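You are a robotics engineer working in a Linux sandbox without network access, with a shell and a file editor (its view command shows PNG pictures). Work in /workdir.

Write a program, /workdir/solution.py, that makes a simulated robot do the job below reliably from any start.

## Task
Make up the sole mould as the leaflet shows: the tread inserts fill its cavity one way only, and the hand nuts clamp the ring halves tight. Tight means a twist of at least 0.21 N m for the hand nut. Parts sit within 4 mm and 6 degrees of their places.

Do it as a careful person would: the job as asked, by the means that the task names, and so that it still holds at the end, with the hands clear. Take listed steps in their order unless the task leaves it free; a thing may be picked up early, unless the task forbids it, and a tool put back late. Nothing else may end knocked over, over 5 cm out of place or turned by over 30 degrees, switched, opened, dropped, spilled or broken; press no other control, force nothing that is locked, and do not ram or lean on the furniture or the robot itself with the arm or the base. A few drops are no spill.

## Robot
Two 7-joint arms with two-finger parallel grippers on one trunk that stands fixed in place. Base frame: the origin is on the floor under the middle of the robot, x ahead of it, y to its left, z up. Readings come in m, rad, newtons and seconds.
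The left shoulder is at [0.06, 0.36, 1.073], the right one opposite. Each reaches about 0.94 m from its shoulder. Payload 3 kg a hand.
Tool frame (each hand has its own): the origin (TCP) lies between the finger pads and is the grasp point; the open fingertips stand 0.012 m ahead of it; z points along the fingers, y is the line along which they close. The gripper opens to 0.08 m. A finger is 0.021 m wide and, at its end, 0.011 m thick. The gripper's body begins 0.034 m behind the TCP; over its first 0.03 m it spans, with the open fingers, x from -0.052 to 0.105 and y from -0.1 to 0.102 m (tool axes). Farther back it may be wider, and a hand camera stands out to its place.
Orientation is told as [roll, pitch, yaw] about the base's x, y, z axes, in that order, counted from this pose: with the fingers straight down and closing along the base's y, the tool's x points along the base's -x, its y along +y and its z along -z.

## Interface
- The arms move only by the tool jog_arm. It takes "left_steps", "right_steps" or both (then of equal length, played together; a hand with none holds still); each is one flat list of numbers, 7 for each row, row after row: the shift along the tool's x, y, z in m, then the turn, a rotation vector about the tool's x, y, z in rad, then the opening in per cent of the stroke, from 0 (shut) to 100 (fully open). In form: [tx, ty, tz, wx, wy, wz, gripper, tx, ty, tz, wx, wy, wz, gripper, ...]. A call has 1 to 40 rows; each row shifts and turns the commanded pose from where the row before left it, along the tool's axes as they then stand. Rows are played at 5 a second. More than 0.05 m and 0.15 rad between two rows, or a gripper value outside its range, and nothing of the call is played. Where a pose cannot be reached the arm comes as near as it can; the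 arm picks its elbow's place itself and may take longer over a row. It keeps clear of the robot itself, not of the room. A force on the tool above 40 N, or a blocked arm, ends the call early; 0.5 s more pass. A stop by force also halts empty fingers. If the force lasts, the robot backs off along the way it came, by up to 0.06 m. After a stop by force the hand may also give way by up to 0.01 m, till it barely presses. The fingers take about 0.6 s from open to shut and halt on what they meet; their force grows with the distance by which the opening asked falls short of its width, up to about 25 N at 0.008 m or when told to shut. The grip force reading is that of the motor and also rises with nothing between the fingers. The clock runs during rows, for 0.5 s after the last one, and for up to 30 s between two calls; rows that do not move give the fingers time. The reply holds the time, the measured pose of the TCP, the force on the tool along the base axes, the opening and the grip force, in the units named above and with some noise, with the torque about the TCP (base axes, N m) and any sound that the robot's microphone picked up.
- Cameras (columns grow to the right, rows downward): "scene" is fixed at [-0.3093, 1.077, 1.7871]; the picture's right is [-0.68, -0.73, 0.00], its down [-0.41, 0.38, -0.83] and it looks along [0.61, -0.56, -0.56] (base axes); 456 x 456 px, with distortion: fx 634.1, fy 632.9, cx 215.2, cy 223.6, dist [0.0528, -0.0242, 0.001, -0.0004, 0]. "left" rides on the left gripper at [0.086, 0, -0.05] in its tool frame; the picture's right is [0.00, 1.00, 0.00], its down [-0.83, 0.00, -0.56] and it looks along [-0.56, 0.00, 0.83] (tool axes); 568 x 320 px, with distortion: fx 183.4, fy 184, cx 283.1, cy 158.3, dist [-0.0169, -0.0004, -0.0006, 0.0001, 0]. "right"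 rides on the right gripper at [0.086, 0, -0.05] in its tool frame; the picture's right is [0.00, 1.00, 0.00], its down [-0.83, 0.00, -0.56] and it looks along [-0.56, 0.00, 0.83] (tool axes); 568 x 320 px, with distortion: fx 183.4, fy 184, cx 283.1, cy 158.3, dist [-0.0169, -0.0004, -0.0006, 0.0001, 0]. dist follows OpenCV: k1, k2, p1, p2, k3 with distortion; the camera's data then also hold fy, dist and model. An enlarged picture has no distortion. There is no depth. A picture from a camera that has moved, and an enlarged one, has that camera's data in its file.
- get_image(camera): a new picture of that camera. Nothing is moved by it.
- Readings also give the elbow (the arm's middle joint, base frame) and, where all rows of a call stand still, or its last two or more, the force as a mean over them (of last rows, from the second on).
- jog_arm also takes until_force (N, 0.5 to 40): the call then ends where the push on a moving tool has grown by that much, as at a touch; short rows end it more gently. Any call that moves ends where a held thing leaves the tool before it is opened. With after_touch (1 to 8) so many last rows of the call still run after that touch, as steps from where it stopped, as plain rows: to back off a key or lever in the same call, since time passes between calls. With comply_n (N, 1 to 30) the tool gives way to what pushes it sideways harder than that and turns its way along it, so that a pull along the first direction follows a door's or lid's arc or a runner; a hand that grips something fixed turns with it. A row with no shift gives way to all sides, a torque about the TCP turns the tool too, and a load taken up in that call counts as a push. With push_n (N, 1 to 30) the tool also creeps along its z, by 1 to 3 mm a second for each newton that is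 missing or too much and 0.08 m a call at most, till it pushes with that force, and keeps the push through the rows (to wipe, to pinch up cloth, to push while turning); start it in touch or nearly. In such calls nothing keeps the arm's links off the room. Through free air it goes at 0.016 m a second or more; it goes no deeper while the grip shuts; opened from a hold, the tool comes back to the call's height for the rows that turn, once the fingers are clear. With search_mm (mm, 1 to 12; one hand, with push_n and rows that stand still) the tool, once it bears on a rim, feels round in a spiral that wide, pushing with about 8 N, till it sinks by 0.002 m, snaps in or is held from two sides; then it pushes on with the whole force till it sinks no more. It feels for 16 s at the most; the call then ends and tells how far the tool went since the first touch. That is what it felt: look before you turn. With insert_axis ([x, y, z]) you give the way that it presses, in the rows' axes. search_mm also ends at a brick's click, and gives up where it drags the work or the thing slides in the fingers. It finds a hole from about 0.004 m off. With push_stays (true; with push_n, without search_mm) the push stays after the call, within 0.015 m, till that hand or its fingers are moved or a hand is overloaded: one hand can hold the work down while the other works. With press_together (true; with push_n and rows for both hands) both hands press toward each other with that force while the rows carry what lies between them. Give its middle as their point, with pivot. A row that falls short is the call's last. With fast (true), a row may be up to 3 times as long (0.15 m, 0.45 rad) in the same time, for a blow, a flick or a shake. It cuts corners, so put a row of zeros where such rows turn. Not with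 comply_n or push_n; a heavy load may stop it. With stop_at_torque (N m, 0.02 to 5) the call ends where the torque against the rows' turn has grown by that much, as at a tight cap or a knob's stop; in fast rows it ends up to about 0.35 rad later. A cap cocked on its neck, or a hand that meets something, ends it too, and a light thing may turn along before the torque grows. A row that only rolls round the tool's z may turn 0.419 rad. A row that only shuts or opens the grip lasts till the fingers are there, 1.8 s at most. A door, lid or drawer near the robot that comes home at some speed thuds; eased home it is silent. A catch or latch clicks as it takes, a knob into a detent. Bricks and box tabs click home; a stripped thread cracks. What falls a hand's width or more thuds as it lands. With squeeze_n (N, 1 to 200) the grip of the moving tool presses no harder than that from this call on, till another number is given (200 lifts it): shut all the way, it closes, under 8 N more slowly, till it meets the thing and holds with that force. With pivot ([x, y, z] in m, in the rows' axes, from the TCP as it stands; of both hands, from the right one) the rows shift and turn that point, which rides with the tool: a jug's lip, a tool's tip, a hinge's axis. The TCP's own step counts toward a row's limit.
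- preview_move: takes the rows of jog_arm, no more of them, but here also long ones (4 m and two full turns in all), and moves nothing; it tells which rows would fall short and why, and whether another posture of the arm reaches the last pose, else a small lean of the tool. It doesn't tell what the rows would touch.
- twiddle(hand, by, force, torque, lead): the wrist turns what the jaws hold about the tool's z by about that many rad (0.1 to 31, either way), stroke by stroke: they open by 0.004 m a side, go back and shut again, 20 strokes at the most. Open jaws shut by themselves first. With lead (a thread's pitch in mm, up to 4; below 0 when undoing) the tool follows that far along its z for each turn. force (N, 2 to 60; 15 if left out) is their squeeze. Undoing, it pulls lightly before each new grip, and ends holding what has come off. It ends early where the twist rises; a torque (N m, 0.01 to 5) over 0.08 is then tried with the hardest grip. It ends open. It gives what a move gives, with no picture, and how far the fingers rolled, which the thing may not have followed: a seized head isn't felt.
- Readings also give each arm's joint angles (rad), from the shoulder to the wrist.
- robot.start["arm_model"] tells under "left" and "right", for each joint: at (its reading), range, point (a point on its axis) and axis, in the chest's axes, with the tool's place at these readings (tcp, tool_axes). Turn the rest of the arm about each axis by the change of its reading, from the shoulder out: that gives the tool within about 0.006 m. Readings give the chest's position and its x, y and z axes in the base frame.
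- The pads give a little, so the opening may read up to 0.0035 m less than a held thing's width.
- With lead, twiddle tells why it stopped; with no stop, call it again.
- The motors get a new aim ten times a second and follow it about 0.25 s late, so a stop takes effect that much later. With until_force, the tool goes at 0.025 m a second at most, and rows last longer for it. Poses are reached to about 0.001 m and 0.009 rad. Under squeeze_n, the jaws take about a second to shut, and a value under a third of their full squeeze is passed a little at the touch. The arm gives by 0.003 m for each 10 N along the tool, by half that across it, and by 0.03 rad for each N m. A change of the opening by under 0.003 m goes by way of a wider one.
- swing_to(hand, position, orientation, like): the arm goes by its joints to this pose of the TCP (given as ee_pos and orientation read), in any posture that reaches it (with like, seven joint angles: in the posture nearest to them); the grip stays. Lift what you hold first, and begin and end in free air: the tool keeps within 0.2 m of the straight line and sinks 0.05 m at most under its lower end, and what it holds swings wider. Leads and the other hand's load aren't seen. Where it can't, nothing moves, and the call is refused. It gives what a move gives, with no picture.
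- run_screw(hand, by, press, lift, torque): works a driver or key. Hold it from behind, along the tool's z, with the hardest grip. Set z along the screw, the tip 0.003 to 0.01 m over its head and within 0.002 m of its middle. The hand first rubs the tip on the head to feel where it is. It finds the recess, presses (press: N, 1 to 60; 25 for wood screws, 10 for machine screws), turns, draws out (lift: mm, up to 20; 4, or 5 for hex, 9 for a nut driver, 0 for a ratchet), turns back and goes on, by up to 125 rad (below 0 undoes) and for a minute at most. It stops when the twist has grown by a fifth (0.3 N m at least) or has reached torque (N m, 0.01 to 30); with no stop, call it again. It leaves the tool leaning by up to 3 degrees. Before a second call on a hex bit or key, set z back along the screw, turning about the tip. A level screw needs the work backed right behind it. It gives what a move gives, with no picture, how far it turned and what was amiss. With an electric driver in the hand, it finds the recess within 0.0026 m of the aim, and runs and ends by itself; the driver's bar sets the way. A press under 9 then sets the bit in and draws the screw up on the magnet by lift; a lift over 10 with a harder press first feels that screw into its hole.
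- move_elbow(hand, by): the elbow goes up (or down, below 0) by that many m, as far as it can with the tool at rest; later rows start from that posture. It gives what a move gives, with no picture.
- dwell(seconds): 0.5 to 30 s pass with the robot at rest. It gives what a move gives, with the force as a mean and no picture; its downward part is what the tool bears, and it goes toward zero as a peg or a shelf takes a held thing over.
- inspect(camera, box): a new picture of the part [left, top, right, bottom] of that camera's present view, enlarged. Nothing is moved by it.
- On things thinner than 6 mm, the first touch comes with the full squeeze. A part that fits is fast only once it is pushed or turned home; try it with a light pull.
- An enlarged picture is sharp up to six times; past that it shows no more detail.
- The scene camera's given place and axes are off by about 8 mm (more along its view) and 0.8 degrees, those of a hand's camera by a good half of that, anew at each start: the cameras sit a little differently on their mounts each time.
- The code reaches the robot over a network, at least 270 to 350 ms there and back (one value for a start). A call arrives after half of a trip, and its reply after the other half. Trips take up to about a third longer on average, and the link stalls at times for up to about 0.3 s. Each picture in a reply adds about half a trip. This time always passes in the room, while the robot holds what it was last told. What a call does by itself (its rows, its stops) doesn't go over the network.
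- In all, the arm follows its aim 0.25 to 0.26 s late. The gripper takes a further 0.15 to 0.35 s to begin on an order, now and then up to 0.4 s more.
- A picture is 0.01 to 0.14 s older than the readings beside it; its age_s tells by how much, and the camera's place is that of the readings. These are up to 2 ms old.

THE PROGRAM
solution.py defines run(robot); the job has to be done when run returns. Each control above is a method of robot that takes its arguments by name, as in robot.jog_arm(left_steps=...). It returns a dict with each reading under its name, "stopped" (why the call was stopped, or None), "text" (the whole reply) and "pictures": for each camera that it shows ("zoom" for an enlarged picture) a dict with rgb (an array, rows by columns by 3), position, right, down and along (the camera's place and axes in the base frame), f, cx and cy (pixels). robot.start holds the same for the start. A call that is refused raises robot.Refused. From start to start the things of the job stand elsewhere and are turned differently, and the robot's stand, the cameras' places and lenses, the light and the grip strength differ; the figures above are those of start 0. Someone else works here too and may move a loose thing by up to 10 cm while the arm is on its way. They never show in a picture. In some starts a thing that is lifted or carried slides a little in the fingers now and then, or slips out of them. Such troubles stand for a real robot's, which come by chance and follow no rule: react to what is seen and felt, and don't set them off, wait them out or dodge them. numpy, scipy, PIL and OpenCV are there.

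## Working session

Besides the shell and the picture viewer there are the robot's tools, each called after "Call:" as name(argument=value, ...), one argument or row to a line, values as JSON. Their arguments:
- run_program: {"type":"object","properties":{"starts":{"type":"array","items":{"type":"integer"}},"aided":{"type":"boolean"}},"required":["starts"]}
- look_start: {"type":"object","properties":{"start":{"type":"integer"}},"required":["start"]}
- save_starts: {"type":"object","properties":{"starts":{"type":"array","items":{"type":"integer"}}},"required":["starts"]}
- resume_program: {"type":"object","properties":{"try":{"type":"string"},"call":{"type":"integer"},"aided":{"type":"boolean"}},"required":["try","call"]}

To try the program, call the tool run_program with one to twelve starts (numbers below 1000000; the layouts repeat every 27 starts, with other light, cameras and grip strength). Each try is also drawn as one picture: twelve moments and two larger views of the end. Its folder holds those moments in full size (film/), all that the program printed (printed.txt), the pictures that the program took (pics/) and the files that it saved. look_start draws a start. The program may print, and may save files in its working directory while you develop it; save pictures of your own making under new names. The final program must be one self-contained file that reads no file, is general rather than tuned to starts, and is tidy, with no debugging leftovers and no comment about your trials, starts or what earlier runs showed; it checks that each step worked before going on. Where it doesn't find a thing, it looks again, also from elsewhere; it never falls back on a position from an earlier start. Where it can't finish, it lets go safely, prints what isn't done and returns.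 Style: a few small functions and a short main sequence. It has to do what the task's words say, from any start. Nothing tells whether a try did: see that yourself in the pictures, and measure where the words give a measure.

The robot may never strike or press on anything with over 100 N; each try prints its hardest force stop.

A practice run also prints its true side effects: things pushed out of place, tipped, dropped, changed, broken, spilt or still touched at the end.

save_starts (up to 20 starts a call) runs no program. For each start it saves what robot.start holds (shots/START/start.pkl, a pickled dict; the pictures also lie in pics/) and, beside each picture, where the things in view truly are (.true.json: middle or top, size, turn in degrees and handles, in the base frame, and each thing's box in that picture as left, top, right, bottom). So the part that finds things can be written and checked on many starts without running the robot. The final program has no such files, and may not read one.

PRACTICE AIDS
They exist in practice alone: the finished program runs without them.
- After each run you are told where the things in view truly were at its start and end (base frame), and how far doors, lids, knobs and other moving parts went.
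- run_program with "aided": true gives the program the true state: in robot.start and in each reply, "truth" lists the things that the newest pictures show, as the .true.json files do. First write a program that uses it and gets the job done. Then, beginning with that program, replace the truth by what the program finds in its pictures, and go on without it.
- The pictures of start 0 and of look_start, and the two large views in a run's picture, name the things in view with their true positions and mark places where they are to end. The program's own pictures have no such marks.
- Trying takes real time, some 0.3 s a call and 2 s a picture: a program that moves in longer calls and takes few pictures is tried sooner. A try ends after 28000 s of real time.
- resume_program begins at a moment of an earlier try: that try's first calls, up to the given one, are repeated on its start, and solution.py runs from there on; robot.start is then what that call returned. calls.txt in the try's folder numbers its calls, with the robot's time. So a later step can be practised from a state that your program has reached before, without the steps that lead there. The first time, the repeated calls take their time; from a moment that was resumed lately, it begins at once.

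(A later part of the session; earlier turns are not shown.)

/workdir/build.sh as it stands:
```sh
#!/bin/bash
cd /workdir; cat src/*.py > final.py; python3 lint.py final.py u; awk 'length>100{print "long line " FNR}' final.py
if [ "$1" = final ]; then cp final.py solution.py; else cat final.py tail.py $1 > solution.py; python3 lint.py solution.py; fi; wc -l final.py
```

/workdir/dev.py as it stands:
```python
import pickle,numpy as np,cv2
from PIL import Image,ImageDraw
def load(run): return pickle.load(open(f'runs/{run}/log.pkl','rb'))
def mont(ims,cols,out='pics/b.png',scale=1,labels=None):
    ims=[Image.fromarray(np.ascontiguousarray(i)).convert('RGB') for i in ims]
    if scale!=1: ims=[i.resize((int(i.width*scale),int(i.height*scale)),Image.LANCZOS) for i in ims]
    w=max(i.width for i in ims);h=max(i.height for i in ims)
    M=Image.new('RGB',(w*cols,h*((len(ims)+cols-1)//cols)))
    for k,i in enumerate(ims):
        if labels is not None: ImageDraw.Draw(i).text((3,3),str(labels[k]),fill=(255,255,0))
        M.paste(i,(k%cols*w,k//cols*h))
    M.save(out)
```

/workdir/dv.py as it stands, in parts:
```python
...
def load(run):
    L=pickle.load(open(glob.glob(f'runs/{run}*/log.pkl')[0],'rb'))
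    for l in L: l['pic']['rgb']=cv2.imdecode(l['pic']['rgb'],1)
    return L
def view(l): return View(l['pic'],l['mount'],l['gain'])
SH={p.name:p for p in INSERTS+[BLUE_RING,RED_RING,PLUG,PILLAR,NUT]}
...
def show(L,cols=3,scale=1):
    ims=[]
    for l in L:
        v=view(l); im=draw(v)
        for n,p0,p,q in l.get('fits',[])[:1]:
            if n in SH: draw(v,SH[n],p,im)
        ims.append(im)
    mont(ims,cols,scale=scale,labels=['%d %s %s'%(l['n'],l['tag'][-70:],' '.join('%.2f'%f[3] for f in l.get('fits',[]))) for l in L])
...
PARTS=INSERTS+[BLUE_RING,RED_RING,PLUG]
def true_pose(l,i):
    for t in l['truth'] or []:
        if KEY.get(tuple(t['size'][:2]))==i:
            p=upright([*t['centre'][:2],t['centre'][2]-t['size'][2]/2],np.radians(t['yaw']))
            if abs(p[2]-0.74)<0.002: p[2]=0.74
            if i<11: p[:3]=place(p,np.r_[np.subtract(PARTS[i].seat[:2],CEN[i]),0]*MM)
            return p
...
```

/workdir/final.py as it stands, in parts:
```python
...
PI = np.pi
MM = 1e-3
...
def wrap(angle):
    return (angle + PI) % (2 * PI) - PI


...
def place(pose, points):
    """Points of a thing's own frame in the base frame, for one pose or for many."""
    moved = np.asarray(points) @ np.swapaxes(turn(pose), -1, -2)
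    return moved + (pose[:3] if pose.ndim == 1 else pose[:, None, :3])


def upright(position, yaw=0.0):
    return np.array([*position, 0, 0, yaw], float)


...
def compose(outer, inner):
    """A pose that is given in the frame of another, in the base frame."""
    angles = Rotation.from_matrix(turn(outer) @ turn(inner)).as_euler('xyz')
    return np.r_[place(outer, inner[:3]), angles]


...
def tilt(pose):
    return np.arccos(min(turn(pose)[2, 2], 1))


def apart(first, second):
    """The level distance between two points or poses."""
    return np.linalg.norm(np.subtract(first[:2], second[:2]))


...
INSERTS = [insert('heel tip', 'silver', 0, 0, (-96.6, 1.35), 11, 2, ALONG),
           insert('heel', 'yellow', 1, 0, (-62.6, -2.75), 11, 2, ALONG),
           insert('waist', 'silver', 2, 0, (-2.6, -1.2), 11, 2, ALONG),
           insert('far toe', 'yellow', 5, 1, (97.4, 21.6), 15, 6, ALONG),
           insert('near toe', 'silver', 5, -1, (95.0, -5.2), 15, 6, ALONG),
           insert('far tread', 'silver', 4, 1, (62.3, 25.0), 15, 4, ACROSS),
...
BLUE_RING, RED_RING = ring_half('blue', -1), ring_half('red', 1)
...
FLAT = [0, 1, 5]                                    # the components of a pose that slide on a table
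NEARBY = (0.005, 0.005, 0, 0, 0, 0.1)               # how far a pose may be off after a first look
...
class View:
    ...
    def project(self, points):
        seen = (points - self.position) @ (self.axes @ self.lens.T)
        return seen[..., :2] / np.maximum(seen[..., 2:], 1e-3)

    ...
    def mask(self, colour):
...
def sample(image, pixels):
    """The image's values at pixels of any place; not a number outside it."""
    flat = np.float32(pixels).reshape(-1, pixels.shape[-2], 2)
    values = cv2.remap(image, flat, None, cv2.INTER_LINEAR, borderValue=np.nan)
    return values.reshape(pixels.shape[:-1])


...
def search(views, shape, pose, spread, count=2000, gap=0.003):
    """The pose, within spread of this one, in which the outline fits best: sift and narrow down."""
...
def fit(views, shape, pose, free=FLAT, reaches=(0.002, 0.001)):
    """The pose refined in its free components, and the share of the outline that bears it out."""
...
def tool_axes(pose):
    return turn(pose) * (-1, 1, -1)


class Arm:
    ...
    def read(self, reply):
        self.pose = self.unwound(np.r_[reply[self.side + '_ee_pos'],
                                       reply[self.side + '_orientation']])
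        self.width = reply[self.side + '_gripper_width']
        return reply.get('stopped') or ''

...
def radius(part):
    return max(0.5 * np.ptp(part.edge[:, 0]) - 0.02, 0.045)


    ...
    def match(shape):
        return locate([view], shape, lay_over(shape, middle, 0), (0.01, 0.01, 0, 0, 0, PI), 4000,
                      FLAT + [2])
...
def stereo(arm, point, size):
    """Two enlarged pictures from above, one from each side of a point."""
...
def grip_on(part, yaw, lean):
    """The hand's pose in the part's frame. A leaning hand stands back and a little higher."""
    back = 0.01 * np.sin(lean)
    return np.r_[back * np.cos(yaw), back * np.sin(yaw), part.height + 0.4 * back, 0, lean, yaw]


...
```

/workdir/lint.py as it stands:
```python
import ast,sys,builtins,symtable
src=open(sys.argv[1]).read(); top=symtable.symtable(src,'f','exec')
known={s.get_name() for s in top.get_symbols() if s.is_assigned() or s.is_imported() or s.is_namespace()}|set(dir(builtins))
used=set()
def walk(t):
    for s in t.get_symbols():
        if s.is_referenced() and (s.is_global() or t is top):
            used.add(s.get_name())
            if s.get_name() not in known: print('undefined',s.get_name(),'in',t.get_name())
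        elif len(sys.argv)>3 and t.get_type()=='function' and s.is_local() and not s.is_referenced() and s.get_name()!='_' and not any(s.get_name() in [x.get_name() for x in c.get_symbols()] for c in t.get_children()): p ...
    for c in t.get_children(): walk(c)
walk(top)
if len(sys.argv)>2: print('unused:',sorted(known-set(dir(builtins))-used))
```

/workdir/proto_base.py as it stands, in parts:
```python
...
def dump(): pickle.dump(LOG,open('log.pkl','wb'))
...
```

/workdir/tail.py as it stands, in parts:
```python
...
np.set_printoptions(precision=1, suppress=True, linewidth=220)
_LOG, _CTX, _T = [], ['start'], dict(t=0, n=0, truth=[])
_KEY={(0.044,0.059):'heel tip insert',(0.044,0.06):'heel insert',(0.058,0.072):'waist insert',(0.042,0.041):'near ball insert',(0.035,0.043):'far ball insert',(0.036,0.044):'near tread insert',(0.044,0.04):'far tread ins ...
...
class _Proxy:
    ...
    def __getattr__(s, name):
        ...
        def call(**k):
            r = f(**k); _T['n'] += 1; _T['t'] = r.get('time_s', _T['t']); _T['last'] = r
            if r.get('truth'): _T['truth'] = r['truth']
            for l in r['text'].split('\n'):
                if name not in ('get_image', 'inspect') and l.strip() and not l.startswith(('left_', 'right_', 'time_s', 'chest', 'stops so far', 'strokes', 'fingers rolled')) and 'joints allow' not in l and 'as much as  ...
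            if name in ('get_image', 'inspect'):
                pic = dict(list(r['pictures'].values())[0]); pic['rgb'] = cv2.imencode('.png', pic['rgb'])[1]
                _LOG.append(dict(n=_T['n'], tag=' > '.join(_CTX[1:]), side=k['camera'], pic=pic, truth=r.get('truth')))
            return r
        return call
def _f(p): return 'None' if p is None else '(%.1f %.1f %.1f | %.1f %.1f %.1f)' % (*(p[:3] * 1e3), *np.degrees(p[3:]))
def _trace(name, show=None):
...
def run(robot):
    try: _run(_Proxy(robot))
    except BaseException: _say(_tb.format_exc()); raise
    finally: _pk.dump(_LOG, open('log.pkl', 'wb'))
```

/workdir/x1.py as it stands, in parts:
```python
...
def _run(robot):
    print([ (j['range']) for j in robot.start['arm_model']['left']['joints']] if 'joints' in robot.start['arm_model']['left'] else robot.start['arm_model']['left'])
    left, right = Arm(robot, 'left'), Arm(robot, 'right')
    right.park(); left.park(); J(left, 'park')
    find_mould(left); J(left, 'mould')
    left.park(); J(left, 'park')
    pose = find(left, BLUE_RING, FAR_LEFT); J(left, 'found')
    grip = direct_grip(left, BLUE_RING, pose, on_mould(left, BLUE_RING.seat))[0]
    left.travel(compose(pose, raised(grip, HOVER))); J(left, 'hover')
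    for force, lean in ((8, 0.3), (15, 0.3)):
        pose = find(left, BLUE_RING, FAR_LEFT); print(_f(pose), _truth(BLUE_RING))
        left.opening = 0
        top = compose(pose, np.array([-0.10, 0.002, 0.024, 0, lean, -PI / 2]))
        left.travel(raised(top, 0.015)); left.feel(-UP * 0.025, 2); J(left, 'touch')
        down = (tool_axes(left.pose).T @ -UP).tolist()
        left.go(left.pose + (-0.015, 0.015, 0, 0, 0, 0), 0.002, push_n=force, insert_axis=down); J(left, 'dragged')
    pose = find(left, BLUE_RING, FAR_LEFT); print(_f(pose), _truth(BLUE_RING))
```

```bash
cd /workdir; python3 - <<'EOF'
s=open('tail.py').read()
s=s.replace("_T['last'] = r\n","_T['last'] = r if 'left_joint angles' in r else _T.get('last')\n            if 'left_joint angles' in r: _JOINTS.append((_T['n'], r['left_joint angles'], r['right_joint angles'], r['left_ee_pos'], r['right_ee_pos'], r['left_contact_force'], r['right_contact_force'], r['left_gripper_width'], r['right_gripper_width'], r['left_ft_torque'], r['right_ft_torque']))\n")
s=s.replace("_LOG, _CTX, _T =","_JOINTS = []\n_LOG, _CTX, _T =")
s=s.replace("finally: _pk.dump(_LOG, open('log.pkl', 'wb'))","finally: _pk.dump(_LOG, open('log.pkl', 'wb')); _pk.dump(_JOINTS, open('joints.pkl', 'wb'))")
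open('tail.py','w').write(s)
s=open('x1.py').read()
s='\n'.join(l for l in s.split('\n') if "arm_model" not in l)
open('x1.py','w').write(s)
EOF
./build.sh x1.py
```

```text
unused: ['run']
849 final.py
```

Call:
run_program(
  starts=[1],
  aided=true,
)

```text
start 1: the program ran to its end; ended at 130 s after 68 calls; force stops 0; side effects: none; picture: runs/026_start1/film.png
truly, at the start (base frame, m): heel tip insert middle [0.722, 0.331, 0.75], turned 72.0 degrees; heel insert middle [0.843, 0.251, 0.75], turned -58.0 degrees; waist insert middle [0.634, 0.417, 0.75], turned -77.0 degrees; size plug middle [0.645, -0.32, 0.767], turned -83.0 degrees; ball insert middle [0.931, 0.32, 0.75], turned 28.0 degrees; ball insert middle [0.648, 0.25, 0.75], turned -35.0 degrees; tread insert middle [0.739, 0.42, 0.75], turned -116.0 degrees; tread insert middle [0.833, 0.336, 0.75], turned 157.0 degrees; toe insert middle [0.61, 0.324, 0.75], turned -126.0 degrees; toe insert middle [0.755, 0.238, 0.75], turned -88.0 degrees; guide pillar middle [0.698, -0.249, 0.763], turned -90.0 degrees; guide pillar middle [0.698, -0.293, 0.763], turned -90.0 degrees; guide pillar middle [0.698, -0.337, 0.763], turned -90.0 degrees; guide pillar middle [0.698, -0.381, 0.763], turned -90.0 degrees; ring half middle [0.892, 0.049, 0.755], turned -76.0 degrees; ring half middle [0.912, -0.276, 0.755], turned -80.0 degrees
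truly, at the end (base frame, m): heel tip insert middle [0.722, 0.331, 0.75], turned 72.0 degrees; heel insert middle [0.843, 0.251, 0.75], turned -58.0 degrees; waist insert middle [0.634, 0.417, 0.75], turned -77.0 degrees; size plug middle [0.645, -0.32, 0.767], turned -83.0 degrees; ball insert middle [0.931, 0.32, 0.75], turned 28.0 degrees; ball insert middle [0.648, 0.25, 0.75], turned -35.0 degrees; tread insert middle [0.739, 0.42, 0.75], turned -116.0 degrees; tread insert middle [0.833, 0.336, 0.75], turned 157.0 degrees; toe insert middle [0.61, 0.324, 0.75], turned -126.0 degrees; toe insert middle [0.755, 0.238, 0.75], turned -88.0 degrees; guide pillar middle [0.698, -0.249, 0.763], turned -90.0 degrees; guide pillar middle [0.698, -0.293, 0.763], turned -90.0 degrees; guide pillar middle [0.698, -0.337, 0.763], turned -90.0 degrees; guide pillar middle [0.698, -0.381, 0.763], turned -90.0 degrees; ring half middle [0.884, 0.058, 0.755], turned -75.0 degrees; ring half middle [0.912, -0.276, 0.755], turned -80.0 degrees
park (500.6 450.0 1050.8 | 0.1 -0.2 -90.0) [0.05, -0.28, -0.24, 2.42, -0.07, 0.99, -1.71] [0.05, 0.38, 1.4] [-0.1, -0.7, 0.0]
mould (676.7 -22.4 886.5 | 0.1 -0.2 51.3) [0.72, 0.76, -0.22, 1.43, 0.18, 0.97, 1.36] [0.28, 0.19, 1.24] [-0.6, -0.5, -1.0]
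park (499.3 450.3 1049.3 | -0.2 0.2 -90.1) [0.22, -0.29, -0.4, 2.42, -0.14, 1.0, -1.67] [0.05, 0.4, 1.4] [-0.1, 0.5, -0.3]
found (776.6 98.5 1010.7 | 0.3 34.4 -180.3) [0.41, 0.51, -0.07, 1.72, -0.43, 0.38, -2.44] [0.27, 0.28, 1.31] [0.1, 0.5, -0.2]
hover (861.3 23.5 818.3 | 0.0 34.4 -166.0) [0.51, 1.29, -0.17, 0.8, -0.41, 0.63, -2.11] [0.35, 0.21, 1.08] [0.6, -0.3, -0.2]
(865.8 27.5 740.0 | 0.0 0.0 -75.8) [([0.892, 0.049, 0.755], -76.0, 0)]
touch (843.5 123.9 766.3 | 0.1 17.1 -165.5) [0.33, 1.2, -0.02, 1.01, -0.22, 0.68, -2.41] [0.37, 0.26, 1.11] [-0.2, 0.0, 0.2]
dragged (828.9 137.9 768.2 | 0.4 17.5 -165.5) [0.31, 1.12, -0.02, 1.18, -0.24, 0.6, -2.4] [0.36, 0.26, 1.13] [0.1, -3.6, 6.8]
(865.3 30.3 740.0 | 0.0 0.0 -75.5) [([0.89, 0.052, 0.755], -75.0, 0)]
touch (841.4 128.3 766.9 | 0.3 17.2 -165.5) [0.3, 1.2, 0.01, 1.02, -0.26, 0.68, -2.4] [0.37, 0.26, 1.11] [0.3, 0.1, 0.7]
dragged (831.3 138.0 766.1 | 0.6 18.0 -165.5) [0.3, 1.13, 0.0, 1.17, -0.28, 0.59, -2.39] [0.37, 0.27, 1.13] [3.6, -4.2, 14.7]
(859.7 36.0 740.0 | 0.0 0.0 -74.9) [([0.884, 0.058, 0.755], -75.0, 0)]
```

```bash
cd /workdir; for s in 1 2 4 5 6; do python3 - <<EOF
import re
out=[];cur=''
for l in open('runs/024_start$s/trace.txt'):
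    m=re.search(r'pick:(.*?) grip .* short (\S+)',l)
    if m: cur=m.group(1)[:9]+' s'+m.group(2)
    m=re.search(r'(feel|press) (\{.*?\}) \[(.*?)\]',l)
    if m: cur+=' '+{'{}':'f'}.get(m.group(2),m.group(2)[2])+'('+' '.join(m.group(3).split())+')'
    m=re.search(r'locate .*?\((.*?)\) q (\S+)',l)
    if m: loc=m.group(1)+' '+m.group(2)
    if 'sits:' in l and cur: print(cur,'=>',loc,'T' if 'True' in l else 'FALSE'); cur=''
    if 'screw_down' in l: print(cur); cur=''
EOF
done > /tmp/o.txt; grep -E " [cs]\(|FALSE" /tmp/o.txt; echo; grep -vE " [cs]\(|FALSE" /tmp/o.txt | grep -E "ring|nut|guide"; python3 - <<'EOF'
import re,numpy as np
R=[]
for l in open('/tmp/o.txt'):
    if re.match('heel|waist|far|near',l) and 'FALSE' not in l:
        R.append([float(x) for x in l.split('=>')[1].replace('|','').split()[:7]]+[float(x) for x in re.search(r'f\((.*?)\)',l).group(1).split()])
R=np.array(R);np.set_printoptions(precision=2,suppress=True);print(len(R));print(R.mean(0));print(R.std(0));print(R.min(0));print(R.max(0))
EOF
```

```text
0
nan
nanTraceback (most recent call last):
  File "<stdin>", line 7, in <module>
IndexError: string index out of range
Traceback (most recent call last):
  File "<stdin>", line 7, in <module>
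IndexError: string index out of range
Traceback (most recent call last):
  File "<stdin>", line 7, in <module>
IndexError: string index out of range
Traceback (most recent call last):
  File "<stdin>", line 7, in <module>
IndexError: string index out of range
Traceback (most recent call last):
  File "<stdin>", line 7, in <module>
IndexError: string index out of range
<stdin>:6: RuntimeWarning: Mean of empty slice.
numpy/_core/_methods.py:144: RuntimeWarning: invalid value encountered in scalar divide
  ret = ret.dtype.type(ret / rcount)
numpy/_core/_methods.py:222: RuntimeWarning: Degrees of freedom <= 0 for slice
  ret = _var(a, axis=axis, dtype=dtype, out=out, ddof=ddof,
numpy/_core/_methods.py:180: RuntimeWarning: invalid value encountered in divide
  arrmean = um.true_divide(arrmean, div, out=arrmean,
numpy/_core/_methods.py:214: RuntimeWarning: invalid value encountered in scalar divide
  ret = ret.dtype.type(ret / rcount)
Traceback (most recent call last):
  File "<stdin>", line 6, in <module>
ValueError: zero-size array to reduction operation minimum which has no identity
```

```bash
cd /workdir; cat > st.py <<'EOF'
import re,sys,glob,numpy as np
rows=[]
for f in sorted(glob.glob(f'runs/{sys.argv[1]}*/trace.txt')):
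    cur=''
    for l in open(f):
        m=re.search(r'pick:(.*?) grip .* short (\S+)',l)
        if m: cur=m.group(1)[:9]+' s'+m.group(2)
        m=re.search(r'(feel|press) (\{.*?\}) \[(.*?)\]',l)
        if m: cur+=' '+(m.group(2)+'f')[2]+'('+' '.join(m.group(3).split())+')'
        m=re.search(r'locate .*?\((.*?)\) q (\S+)',l)
        if m: loc=m.group(1)+' '+m.group(2)
        if 'sits:' in l and cur: rows.append(f.split('start')[1].split('/')[0]+' '+cur+' => '+loc+(' T' if 'True' in l else ' FALSE')); cur=''
        if 'screw_down' in l: rows.append(f.split('start')[1].split('/')[0]+' '+cur); cur=''
pat=sys.argv[2] if len(sys.argv)>2 else r' [cs]\(|FALSE'
for r in rows:
    if re.search(pat,r): print(r)
np.set_printoptions(precision=1,suppress=True,linewidth=200)
for kind in ('heel|waist|far|near','size','guide','blue|red'):
    R=[[float(x) for x in l.split('=>')[1].replace('|','').split()[:7]]+[float(x) for x in re.search(r'f\((.*?)\)',l).group(1).split()] for l in rows if re.match(r'\d+ ('+kind+')',l) and l.endswith(' T') and 'f(' in l]
    if R: R=np.array(R); R[:,6]*=100; print(kind,len(R),'\n mean',R.mean(0),'\n std',R.std(0),'\n min',R.min(0),'\n max',R.max(0))
EOF
python3 st.py 024 ' [cs]\(|FALSE|ring|nut'
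```

```text
1 heel inse s4.0 f(-1.8 -0.1 9.2) c(3.2 0.8 3.5) => -3.9 -1.0 4.1 | -9.3 0.2 -0.4 0.78 FALSE
1 near ball s3.1 f(-0.4 -0.5 7.5) c(0.4 1.7 -1.5) => 1.0 1.3 -0.0 | 0.3 -0.4 -0.4 0.89 T
1 guide pil s-1.0 f(-1. 0.7 13.2) c(-1.6 0.1 0.6) => 1.0 -0.1 -1.4 | 0.0 0.0 -0.6 0.97 T
1 red ring  s5.0 f(1.4 0.2 0.7) => 1.4 1.3 -0.0 | 0.1 -0.3 0.1 0.56 T
1 hand nut s-0.7 f(-1.4 1.4 -0.8)
1 hand nut s-3.2 f(-1.5 0.2 7.2) c(-0.4 -0.4 0.8)
2 far toe i s3.9 f(-0.5 0.2 9.1) c(-1.5 1. -0.9) => -0.2 1.6 -4.4 | -0.2 1.7 -0.2 0.85 T
2 far tread s2.3 f(-0.2 0.1 8.5) c(-1.3 1.5 0.) => -0.1 2.0 -1.3 | 0.1 -0.3 0.7 0.95 T
2 far ball  s3.3 f(-0.5 -0.3 9.) c(-0.6 -0.6 7.8) s(-2.7 1.3 -0.8) => -0.4 2.5 -0.1 | 0.5 0.6 1.1 0.81 T
2 size plug s-2.4 f(0.7 0.6 10.) c(2.6 -0.1 9.7) s(-0.3 -3. 1.6) => 0.5 0.5 -4.1 | 0.0 0.0 -0.3 1.00 T
2 guide pil s-1.4 f(-0.7 -0.6 13.7) c(-1.1 -1.4 0.6) => -1.0 -3.2 6.6 | 0.0 0.0 -3.9 0.49 FALSE
2 guide pil s1.3 f(-1.5 1.8 36.8) c(-1.1 2.1 36.4) s(-1.4 -0.9 35.8) f(1.4 0.6 -1.6) => 0.4 -0.2 -0.8 | 0.0 0.0 1.8 0.82 T
2 guide pil s-0.1 f(0.2 1.3 15.7) c(1.3 0.4 14.7) s(2.9 -0.2 -1.5) => -0.3 -0.0 -5.4 | 0.0 0.0 -5.6 0.83 T
2 guide pil s-0.5 f(-0.4 -0.7 12.) c(1.4 -0.6 -1.) => 0.8 0.2 -1.0 | 0.0 0.0 3.1 0.88 T
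2 guide pil s-1.1 f(1.8 1.3 15.5) c(2.6 1.7 15.6) s(-0.3 -0.4 -1.9) => 0.5 0.2 -3.2 | 0.0 0.0 12.2 0.55 T
2 red ring  s4.7 f(-2.2 -0.4 0.) => 1.3 1.1 0.3 | -0.2 -0.1 0.1 0.61 T
2 hand nut s-3.3 f(-0.1 0.9 1.9)
2 hand nut s-2.3 f(-1. -0.8 -0.4)
4 heel tip  s3.3 f(0.6 0.5 8.7) c(1. 1.4 -0.6) => 1.4 0.2 0.5 | 1.1 -0.0 -0.6 0.83 T
4 near toe  s3.7 f(-0.7 -0. 7.9) c(-0.7 0.4 -1.2) => -0.4 -0.6 1.8 | -2.2 -1.3 -0.1 0.86 T
4 size plug s-0.5 f(0.5 1. 9.7) c(1. 1.5 9.5) s(-0.2 -0.7 -0.6) => 0.2 -0.0 -3.5 | 0.0 0.0 -5.6 1.00 T
4 guide pil s-1.9 f(-1.3 0.8 14.1) c(-1.3 1.6 0.5) => 0.3 0.5 -3.2 | 0.0 0.0 -1.8 0.76 T
4 guide pil s0.5 f(-0.7 1.3 12.4) c(0.7 1.7 -2.9) => 0.7 1.2 -4.5 | 0.0 0.0 -10.1 0.76 T
4 guide pil s-0.1 f(0.8 -0.2 13.9) c(2.5 1.7 -1.2) => 0.8 0.3 -2.6 | 0.0 0.0 -16.3 0.58 T
4 guide pil s-1.4 f(0.1 0.8 13.3) c(2.2 1.2 -0.6) => 0.6 0.5 -2.1 | 0.0 0.0 -0.3 0.67 T
4 blue ring s4.3 f(-0.4 -0.4 0.7) => -0.7 1.5 0.7 | -0.2 -0.2 -0.5 0.55 T
4 red ring  s4.6 f(0.6 0.6 1.3) => 0.5 0.0 0.2 | 0.0 0.0 -0.3 0.85 T
4 hand nut s-0.0 f(0.1 -1.4 -1.1)
4 hand nut s-2.9 f(0.1 -0.3 6.) c(-0.1 0. 0.5)
5 heel tip  s3.4 f(-0.3 0.5 6.1) c(0.4 -0.3 0.1) => 1.1 1.0 0.3 | 0.4 0.4 -0.1 0.80 T
5 waist ins s2.9 f(-1. 0.9 7.9) c(-0.3 -0.5 0.5) => -0.3 0.5 -2.8 | -0.5 1.4 -0.3 0.64 T
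5 far tread s2.5 f(1. 0.2 9.3) c(-0.3 1.7 0.5) => 0.6 1.7 -0.4 | -0.1 -0.0 0.4 0.93 T
5 guide pil s-0.1 f(-0.1 -0.3 14.8) c(0.9 -0.3 0.5) => 1.0 0.5 -1.5 | 0.0 0.0 6.4 0.76 T
5 guide pil s1.5 f(0.1 0.7 12.6) c(0.4 -0.3 -1.4) => -0.4 -0.3 -0.6 | 0.0 0.0 -5.0 0.98 T
5 guide pil s-1.2 f(1.7 0.5 -0.1) => -0.1 0.6 -6.4 | 0.0 0.0 -0.1 0.44 FALSE
5 blue ring s5.3 f(-0.4 -0.7 0.5) => -1.2 0.5 -0.4 | -0.2 0.1 -0.0 0.92 T
5 red ring  s5.0 f(1.2 -0.7 2.) => 0.3 0.5 0.6 | -0.1 0.1 0.1 0.80 T
5 hand nut s-1.5 f(0.5 -0.1 0.5)
5 hand nut s0.1 f(0.9 0.5 0.3)
6 waist ins s2.4 f(1. -0.5 9.9) c(2.3 -1.2 0.7) => 0.8 0.2 1.4 | -1.1 1.3 -1.2 0.60 T
6 near toe  s3.6 f(0.4 -0. 9.2) c(-0. -1.2 7.6) s(0.9 0.1 -1.) => -1.7 -0.2 -2.7 | -2.5 -0.4 -0.4 0.92 T
6 far ball  s3.2 f(0.7 0. 10.) c(0.9 1.3 -1.3) => 0.4 0.0 -1.4 | 0.2 -0.4 0.5 0.86 T
6 near ball s3.8 f(2. 0.3 8.6) c(1.5 -0.4 5.7) => 1.0 1.8 4.1 | 1.1 7.9 0.0 0.62 FALSE
6 size plug s-1.9 f(-0.1 0.5 8.8) c(-1.1 0.6 -0.5) => 0.5 -1.1 -2.2 | 0.0 0.0 6.5 1.00 T
6 guide pil s-0.3 f(1. 1.5 11.6) c(1.2 1.3 0.2) => 0.7 1.2 -2.5 | 0.0 0.0 -5.4 0.99 T
6 guide pil s-1.6 f(1.9 -0.2 6.9) c(2.3 0.6 -1.) => 1.5 0.3 -2.2 | 0.0 0.0 6.4 0.77 T
6 guide pil s-0.4 f(1.7 0.5 15.7) c(2.8 1. 0.6) => 0.2 -0.7 -1.8 | 0.0 0.0 -1.1 0.94 T
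6 blue ring s6.1 f(-1.8 -0.4 6.3) c(-0.7 -0.8 -1.1) => 0.2 0.5 0.2 | -0.1 -0.3 -0.3 0.76 T
6 red ring  s3.8 f(0.9 -0.5 -0.5) => 2.6 -1.8 1.3 | -0.0 -0.2 -0.0 0.51 T
6 hand nut s-0.3 f(1.3 0.6 0.7)
6 hand nut s-1.1 f(1.6 -1.3 0.1)
heel|waist|far|near 43 
 mean [ 0.4  0.5 -0.8 -0.1  0.  -0.  79.5  0.1 -0.1  2.3] 
 std [ 1.1  1.1  1.6  0.8  1.   0.5 11.4  0.7  0.8  4. ] 
 min [-2.4 -1.6 -4.4 -2.5 -3.6 -1.3 56.  -1.4 -2.  -2.3] 
 max [ 2.7  2.7  3.7  1.4  2.   1.1 96.   2.   1.3 10. ]
size 5 
 mean [  0.2  -0.4  -3.    0.    0.    1.8 100.   -0.1   0.3   5.7] 
 std [1.2 0.6 1.3 0.  0.  4.4 0.  0.9 0.5 4.7] 
 min [ -2.   -1.1  -4.2   0.    0.   -5.6 100.   -1.8  -0.6  -1.1] 
 max [  1.8   0.5  -0.8   0.    0.    6.5 100.    0.7   1.   10. ]
guide 19 
 mean [ 0.6  0.3 -2.2  0.   0.  -1.7 81.1  0.4  0.5 10.9] 
 std [ 0.5  0.6  1.5  0.   0.   6.2 13.5  1.   0.8  8.7] 
 min [ -0.4  -0.7  -5.4   0.    0.  -16.3  55.   -1.5  -1.1  -2.3] 
 max [ 1.6  1.2  0.2  0.   0.  12.2 99.   1.9  1.8 36.8]
blue|red 8 
 mean [ 0.6  0.5  0.4 -0.1 -0.1 -0.1 69.5 -0.1 -0.3  1.4] 
 std [ 1.1  1.   0.5  0.1  0.2  0.2 14.6  1.3  0.4  2. ] 
 min [-1.2 -1.8 -0.4 -0.2 -0.3 -0.5 51.  -2.2 -0.7 -0.5] 
 max [ 2.6  1.5  1.3  0.1  0.1  0.1 92.   1.4  0.6  6.3]
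```

```bash
cd /workdir; cat > t18.py <<'EOF'
from dv import *
class A(Arm):
    def __init__(s,side):
        s.side,s.sign=side,1 if side=='left' else -1; s.shoulder=np.array([0.06,0.36*s.sign,1.073]); s.blocked=[]
        s.mould=upright([.69,0,.77],-PI/2)
def st(a,pose):
    fingers = tool_axes(pose)[:, 2]
    wrist = pose[:3] - 0.207 * fingers - a.shoulder
    return np.hypot(wrist @ fingers, np.linalg.norm(np.cross(wrist, fingers)) - 0.088)
if __name__=='__main__':
  a=A('left')
  for p in [(872.3,29.2,791.8,.3,34.3,-167.2),(870.9,27.8,786.3,.7,34.3,-167.1),(861.3,23.5,818.3,0,34.4,-166),(843.5,123.9,766.3,.1,17.1,-165.5)]:
    print(st(a,np.r_[np.array(p[:3])*MM,np.radians(p[3:])]))
  for name,pose in dict(s1=upright([.8656,.0265,.74],np.radians(-75.5)),s2=upright([.8837,.0271,.74],np.radians(-77.4)),s5=upright([.8839,.0586,.74],np.radians(-92.1))).items():
    for lean in (0.6,0.7):
        print(name,lean,np.array([st(a,compose(pose,grip_on(BLUE_RING,-PI/2-k,lean)+(0,0,0.004,0,0,0))) for k in (0,.15,.3,.45,.6)])*1e3)
EOF
python3 t18.py; python3 - <<'EOF'
from dv import *
L=load('024_start2'); S=[l for l in L if 'sits' in l['tag'] and ('guide' in l['tag'] and 495<l['n']<506 or 'red ring' in l['tag'])]
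L=load('024_start5'); S+=[l for l in L if 'sits' in l['tag'] and 612<l['n']<621]
L=load('024_start6'); S+=[l for l in L if 'sits' in l['tag'] and ('red ring' in l['tag'] )]
L=load('024_start4'); S+=[l for l in L if 'sits' in l['tag'] and ('blue ring' in l['tag'] )]
L=load('024_start6'); S+=[l for l in L if 'sits' in l['tag'] and 458<l['n']<467]
show(S,4,0.8)
EOF
```

```text
0.7192980891612935
0.7192576136196791
0.708592847582863
0.6937324799297581
s1 0.6 [717.29 710.35 705.54 702.64 701.41]
s1 0.7 [710.69 703.51 698.84 696.26 695.24]
s2 0.6 [731.2  724.84 720.55 718.11 717.3 ]
s2 0.7 [724.4  717.91 713.82 711.68 711.01]
s5 0.6 [710.   707.46 706.55 707.17 709.39]
s5 0.7 [703.33 701.1  700.36 700.86 702.78]
```

View /workdir/pics/b.png

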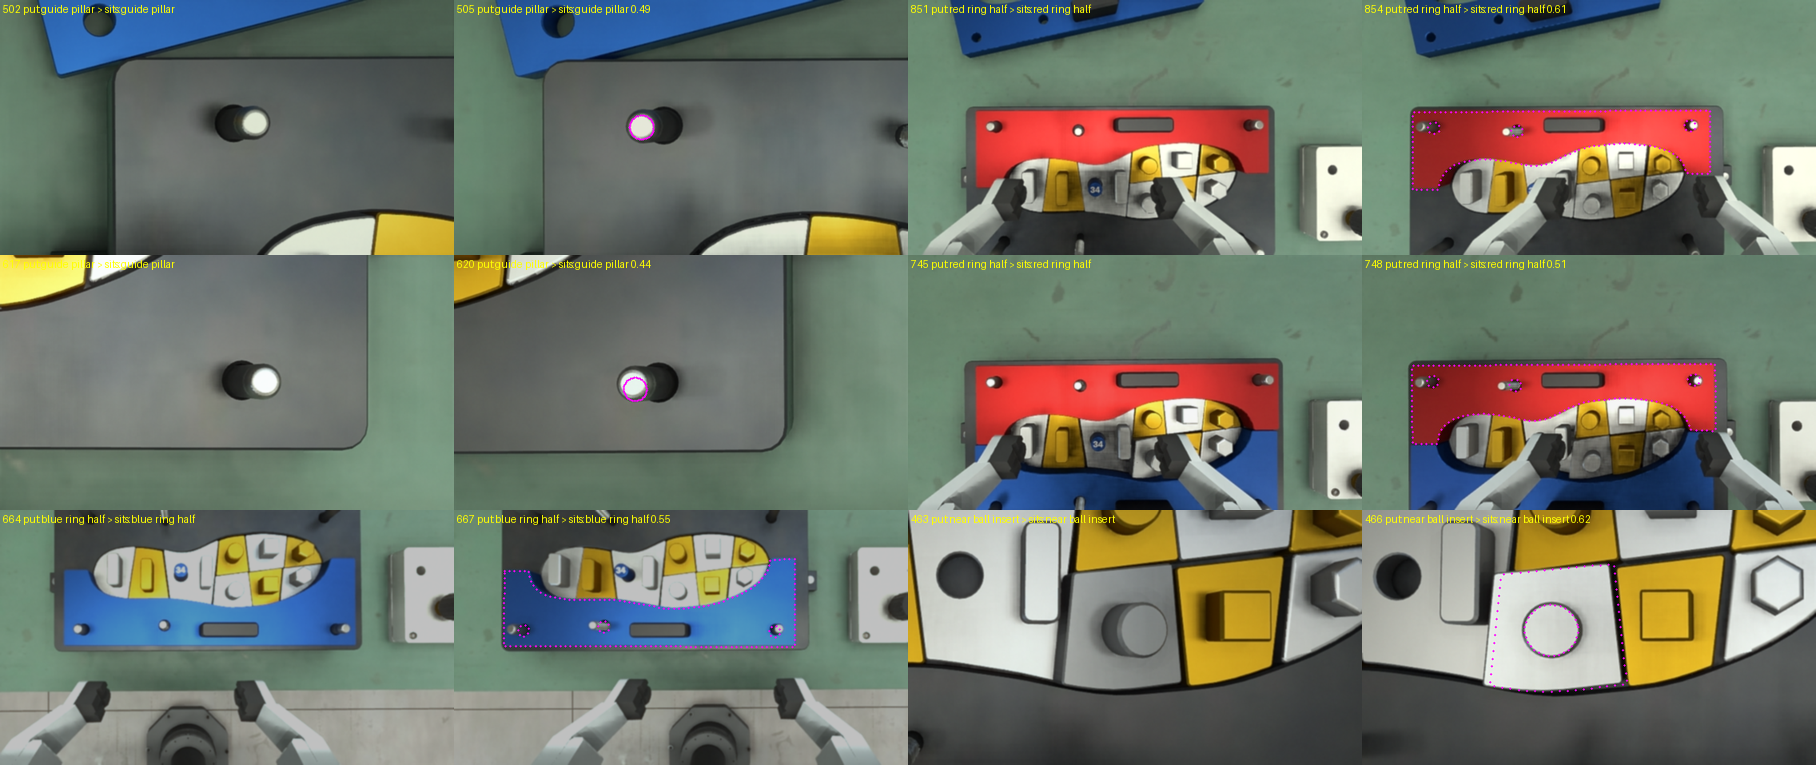

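```bash
cd /workdir; cat > ed.py <<'EOF'
A,B,C,D,E,F=['src/'+n+'.py' for n in ('a_geometry','b_parts','c_vision','d_arm','e_finding','f_handling')];T='tail.py'
def sub(f,a,b):
    s=open(f).read(); assert s.count(a)==1,(f,a,s.count(a)); open(f,'w').write(s.replace(a,b))
def func(f,name,new):
    """replace a top-level function (or method, if name starts with spaces)"""
    import re
    s=open(f).read(); ind=name[:len(name)-len(name.lstrip())]
    m=re.search(r'^'+ind+'def '+name.strip()+r'\(.*?\n(?=\n*(?:'+(ind+r'def |' if ind else '')+r'\S|\Z))',s,re.S|re.M); assert m,name
    open(f,'w').write(s[:m.start()]+new.lstrip('\n')+s[m.end():])
EOF
python3 - <<'EOF'
from ed import *
func(C,'locate','''
def locate(views, shape, pose, spread=NEARBY, count=500, free=FLAT):
    """The shape's pose within spread of this one, and the share of its outline that is seen."""
    pose, _ = fit(views, shape, search(views, shape, pose, spread, count), free)
    return pose, np.mean([fit([view], shape, pose, (0, 1), [0.001])[1] for view in views])


def coloured(view, shape, pose):
    """The share of the band just inside the outline that has the shape's colour."""
    band = place(pose, shape.edge[:, :3] - shape.edge[:, 3:] * 0.002)
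    return np.nan_to_num(sample(np.float32(view.mask(shape.colour)), view.project(band))).mean()
''')
func(E,'sits','''
def look_near(arm, part, last):
    """The pose of a part that lies, level or not, near this pose; None if it isn't there."""
    views = stereo(arm, last, radius(part) + 0.035)
    slant, spin = (0.3, PI) if part in INSERTS else (0.1, 0.4) if part.seat else (0, 0)
    cells = [last + (x, y, 0, 0, 0, 0) for x in (-0.028, 0, 0.028) for y in (-0.028, 0, 0.028)]
    pose, share = max((locate(views, part, cell, (0.015, 0.015, 0.02, slant, slant, spin), 8000,
                              range(6 if part.seat else 3)) for cell in cells), key=lambda f: f[1])
    if share > 0.6:
        return pose
''')
EOF
./build.sh; cat > t19.py <<'EOF'
from dv import *
import re
def pairs(run):
    L=load(run); S=[l for l in L if 'sits' in l['tag']]
    return [(a,b) for a,b in zip(S[::2],S[1::2])]
if __name__=='__main__':
  for run in sys.argv[1:]:
    for a,b in pairs(run):
        name,seat,p,q=b['fits'][0]; part=SH[name]
        if not part.seat: continue
        V=[view(a),view(b)]
        pose,share=locate(V,part,seat,(0.005,0.005,0.004,0,0,0.1),1000,range(6))
        t=true_pose(b,PARTS.index(part))
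        print(run[-1],b['n'],name[:9],'q %.2f %.2f'%(q,share),'col',np.array([coloured(v,part,pose) for v in V]),'d %.1f z %.1f tilt %.1f'%(apart(pose,seat)*1e3,(pose[2]-seat[2])*1e3,np.degrees(tilt(pose))),'' if t is not None and apart(t,seat)<.01 else 'ABSENT')
EOF
python3 t19.py 024_start1 024_start2 024_start4 024_start5 024_start6 > /tmp/o.txt; grep ABSENT /tmp/o.txt | awk 'c[$1 $3]++<2'; grep -v ABSENT /tmp/o.txt | sort -k7,7 | awk '{print}' | cut -c1-100 | head -60
```

```text
undefined sits in put
unused: ['coloured', 'look_near', 'run']
undefined sits in put
859 final.py
1 280 far tread q 0.29 0.30 col [0.   0.63] d 3.8 z -5.2 tilt 3.5 ABSENT
1 661 blue ring q 0.42 0.42 col [0. 0.] d 5.0 z -0.7 tilt 4.7 ABSENT
1 675 blue ring q 0.41 0.41 col [0. 0.] d 6.0 z -1.0 tilt 3.8 ABSENT
2 700 blue ring q 0.42 0.43 col [0. 0.] d 3.6 z -2.1 tilt 2.2 ABSENT
2 717 blue ring q 0.29 0.32 col [0. 0.] d 4.5 z -2.6 tilt 2.9 ABSENT
4 265 far tread q 0.24 0.24 col [0.48 0.27] d 1.5 z -7.8 tilt 10.0 ABSENT
5 85 heel tip  q 0.33 0.36 col [0.93 0.59] d 1.3 z -4.5 tilt 4.1 ABSENT
6 185 far toe i q 0.24 0.25 col [0. 0.] d 3.9 z -10.4 tilt 17.2 ABSENT
6 372 far ball  q 0.22 0.24 col [0. 0.] d 6.1 z 3.1 tilt 12.9 ABSENT
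6 748 red ring  q 0.51 0.52 col [0.64 0.98] d 3.1 z 1.3 tilt 0.2 
2 173 waist ins q 0.57 0.60 col [0.97 0.96] d 1.5 z 3.7 tilt 0.2 
6 350 near trea q 0.56 0.61 col [1.   0.98] d 1.8 z -0.1 tilt 1.0 
5 190 waist ins q 0.64 0.63 col [0.99 0.93] d 0.6 z -2.8 tilt 1.5 
5 339 near trea q 0.58 0.64 col [1.   0.98] d 2.4 z 0.6 tilt 0.6 
6 170 waist ins q 0.60 0.64 col [0.96 0.98] d 0.9 z 1.4 tilt 1.7 
4 215 far toe i q 0.65 0.67 col [0.36 0.85] d 0.9 z -1.9 tilt 2.1 
4 428 near ball q 0.67 0.66 col [1.   0.98] d 1.1 z -2.3 tilt 0.9 
6 466 near ball q 0.62 0.66 col [0.81 0.98] d 2.1 z 4.1 tilt 7.9 
6 140 heel inse q 0.67 0.68 col [0.99 1.  ] d 1.2 z -0.1 tilt 0.3 
1 798 red ring  q 0.56 0.71 col [0.96 0.97] d 1.9 z -0.0 tilt 0.3 
4 377 far ball  q 0.62 0.72 col [0.99 1.  ] d 0.7 z -0.1 tilt 1.4 
2 136 heel inse q 0.68 0.75 col [1.   0.99] d 2.9 z -0.7 tilt 0.6 
1 191 waist ins q 0.70 0.76 col [0.97 0.98] d 0.5 z -0.5 tilt 1.3 
1 317 far tread q 0.73 0.76 col [0.99 0.99] d 1.5 z -2.1 tilt 0.1 
1 137 heel inse q 0.78 0.78 col [1. 1.] d 4.0 z 4.1 tilt 9.3 
4 145 heel inse q 0.77 0.78 col [1. 1.] d 1.7 z 0.2 tilt 0.8 
4 667 blue ring q 0.55 0.78 col [0.97 0.98] d 1.7 z 0.7 tilt 0.3 
1 351 near trea q 0.79 0.79 col [1. 1.] d 0.9 z -0.8 tilt 0.8 
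5 264 near toe  q 0.77 0.79 col [1. 1.] d 0.3 z -0.3 tilt 3.8 
5 227 far toe i q 0.81 0.89 col [0.95 1.  ] d 2.8 z -3.9 tilt 0.9 
2 854 red ring  q 0.61 0.82 col [0.96 0.96] d 1.7 z 0.3 tilt 0.2 
6 717 blue ring q 0.76 0.82 col [0.99 0.97] d 0.5 z 0.2 tilt 0.3 
5 119 heel tip  q 0.80 0.83 col [0.99 1.  ] d 1.5 z 0.3 tilt 0.6 
6 103 heel tip  q 0.73 0.84 col [0.99 1.  ] d 0.8 z 0.9 tilt 1.4 
2 103 heel tip  q 0.80 0.85 col [1. 1.] d 0.5 z -2.5 tilt 0.4 
2 211 far toe i q 0.85 0.88 col [1. 1.] d 1.6 z -4.4 tilt 1.7 
4 108 heel tip  q 0.83 0.85 col [0.99 1.  ] d 1.4 z 0.5 tilt 1.1 
4 698 red ring  q 0.85 0.85 col [0.9  0.96] d 0.5 z 0.2 tilt 0.0 
5 156 heel inse q 0.79 0.85 col [1. 1.] d 1.3 z -0.2 tilt 0.4 
5 746 red ring  q 0.80 0.86 col [0.95 0.97] d 0.6 z 0.6 tilt 0.1 
1 265 near toe  q 0.84 0.87 col [1.   0.99] d 1.8 z -3.5 tilt 2.9 
2 244 near toe  q 0.83 0.87 col [1.   0.99] d 0.6 z 1.1 tilt 2.1 
2 334 near trea q 0.79 0.87 col [1.   0.99] d 2.3 z -0.1 tilt 0.7 
4 182 waist ins q 0.88 0.87 col [0.99 0.99] d 0.7 z -2.8 tilt 1.9 
6 317 far tread q 0.92 0.88 col [0.98 0.99] d 3.0 z -0.7 tilt 0.3 
4 249 near toe  q 0.86 0.89 col [1.   0.98] d 0.8 z 1.8 tilt 2.5 
6 222 far toe i q 0.89 0.91 col [1. 1.] d 3.3 z -2.7 tilt 0.8 
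6 428 far ball  q 0.86 0.89 col [1. 1.] d 0.4 z -1.4 tilt 0.4 
2 365 far ball  q 0.81 0.90 col [1. 1.] d 2.6 z -0.1 tilt 0.8 
4 340 near trea q 0.84 0.90 col [1. 1.] d 2.0 z -1.4 tilt 1.0 
5 715 blue ring q 0.92 0.90 col [0.98 0.97] d 1.3 z -0.4 tilt 0.2 
1 380 far ball  q 0.85 0.91 col [1. 1.] d 0.6 z -0.1 tilt 0.1 
1 107 heel tip  q 0.90 0.92 col [1.   0.99] d 0.9 z -1.7 tilt 1.3 
6 261 near toe  q 0.92 0.92 col [1.   0.99] d 1.7 z -2.7 tilt 2.6 
1 228 far toe i q 0.94 0.94 col [1. 1.] d 0.5 z -0.6 tilt 0.9 
5 422 near ball q 0.83 0.94 col [1. 1.] d 2.2 z -1.0 tilt 0.6 
5 302 far tread q 0.93 0.95 col [1.   0.99] d 1.8 z -0.4 tilt 0.1 
5 367 far ball  q 0.95 0.95 col [1. 1.] d 1.1 z -0.3 tilt 1.0 
2 296 far tread q 0.95 0.96 col [1. 1.] d 2.0 z -1.3 tilt 0.3 
4 302 far tread q 0.96 0.96 col [1. 1.] d 0.8 z -2.0 tilt 0.1 
1 436 near ball q 0.89 0.97 col [1. 1.] d 1.7 z -0.0 tilt 0.5 
2 421 near ball q 0.94 0.97 col [1. 1.] d 2.2 z -0.8 tilt 0.1 
```

```bash
cd /workdir; cat > t20.py <<'EOF'
from t19 import *
import t19,dv
rng=np.random.default_rng(1)
for run in sys.argv[1:]:
    for a,b in pairs(run):
        name,seat,p,q=b['fits'][0]; part=SH[name]
        if not part.seat: continue
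        t=true_pose(b,PARTS.index(part)); absent=t is None or apart(t,seat)>.01
        if absent and 'ring' in name and b['n'] not in (661,700): continue
        V=[view(a),view(b)]; dv.stereo=lambda *x:V
        t0=time.time()
        pose,share=locate(V,part,seat,(0.005,0.005,0.005,*([0.25]*2 if part in INSERTS else [.05]*2),0.1),3000,range(6))
        s='%s %d %s q %.2f d %.1f z %.1f tilt %.1f %s'%(run[-1],b['n'],name[:9],share,apart(pose,seat)*1e3,(pose[2]-seat[2])*1e3,np.degrees(tilt(pose)),'ABSENT' if absent else '')
        t1=time.time()
        last=seat+np.r_[rng.uniform(-.03,.03,2),0,0,0,rng.uniform(-.3,.3)]; last[2]=.76
        r=dv.look_near(None,part,last)
        print(s,'| near',None if r is None else np.r_[(r[:3]-seat[:3])*1e3,np.degrees([tilt(r),wrap(r[5]-seat[5])])].round(1),'%.1f %.1f'%(t1-t0,time.time()-t1))
EOF
(python3 t20.py 024_start1 > /tmp/o1.txt & python3 t20.py 024_start6 > /tmp/o2.txt; wait); cat /tmp/o1.txt /tmp/o2.txt
```

```text
1 107 heel tip  q 0.92 d 0.9 z -1.7 tilt 1.3  | near [ 0.3 -0.9 -1.8  1.   0.3] 1.2 12.0
1 137 heel inse q 0.70 d 2.3 z 3.5 tilt 9.5  | near [-3.9 -0.9  4.1  9.4 -0.4] 0.3 10.6
1 191 waist ins q 0.75 d 0.5 z -0.5 tilt 1.4  | near [ 0.4  0.2 -0.5  1.4 -0.3] 0.5 15.1
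1 228 far toe i q 0.94 d 0.5 z -0.6 tilt 0.9  | near [-0.2  0.5 -0.6  0.8 -1.3] 0.2 5.2
1 265 near toe  q 0.85 d 1.9 z -3.6 tilt 3.0  | near [-1.  -1.  -4.7  2.6  0.3] 0.3 5.3
1 280 far tread q 0.29 d 5.0 z -0.2 tilt 33.3 ABSENT | near None 0.2 5.9
1 317 far tread q 0.76 d 1.5 z -2.1 tilt 0.1  | near [ 1.   1.1 -2.   0.2  0.3] 0.3 7.7
1 351 near trea q 0.79 d 0.9 z -0.8 tilt 0.8  | near [-0.5 -0.7 -0.8  0.8  0.2] 0.3 6.6
1 380 far ball  q 0.91 d 0.6 z -0.1 tilt 0.1  | near [ 0.6  0.1 -0.1  0.1  0.2] 0.2 5.6
1 436 near ball q 0.98 d 1.7 z -0.0 tilt 0.5  | near [ 1.   1.3 -0.   0.5 -0.4] 0.2 6.4
1 661 blue ring q 0.42 d 5.0 z -0.8 tilt 4.7 ABSENT | near None 0.7 14.7
1 798 red ring  q 0.72 d 1.8 z -0.1 tilt 0.2  | near [ 1.4  1.2 -0.   0.3  0.1] 0.5 12.8
6 103 heel tip  q 0.83 d 0.8 z 0.9 tilt 1.4  | near [ 0.5 -0.7  0.9  1.4 -0.3] 1.4 12.2
6 140 heel inse q 0.68 d 1.2 z -0.1 tilt 0.3  | near [-1.2 -0.  -0.1  0.3 -0.6] 0.3 9.9
6 170 waist ins q 0.64 d 0.9 z 1.4 tilt 1.6  | near [ 0.8  0.3  1.4  1.8 -1.3] 0.4 12.9
6 185 far toe i q 0.26 d 1.9 z -4.4 tilt 24.0 ABSENT | near None 0.3 5.5
6 222 far toe i q 0.93 d 3.1 z -2.5 tilt 0.6  | near [-2.4  2.  -2.4  0.9  0.5] 0.2 5.3
6 261 near toe  q 0.89 d 1.7 z -2.8 tilt 2.8  | near [-1.7 -0.2 -2.7  2.5 -0.4] 0.3 5.6
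6 317 far tread q 0.89 d 3.0 z -0.7 tilt 0.3  | near [ 1.4  2.7 -0.7  0.3  0.3] 0.3 5.9
6 350 near trea q 0.68 d 1.3 z 0.3 tilt 0.7  | near [-1.2  1.3 -0.   0.9 -0.4] 0.3 6.6
6 372 far ball  q 0.24 d 6.0 z 3.4 tilt 14.2 ABSENT | near None 0.3 5.9
6 428 far ball  q 0.88 d 0.4 z -1.3 tilt 0.5  | near [ 0.4  0.  -1.3  0.5  0.5] 0.2 5.8
6 466 near ball q 0.88 d 3.9 z 4.7 tilt 13.9  | near None 0.3 6.3
6 717 blue ring q 0.82 d 0.5 z 0.2 tilt 0.3  | near [ 0.2  0.5  0.2  0.3 -0.3] 0.4 14.1
6 748 red ring  q 0.53 d 3.1 z 1.3 tilt 0.2  | near None 0.4 13.9
```

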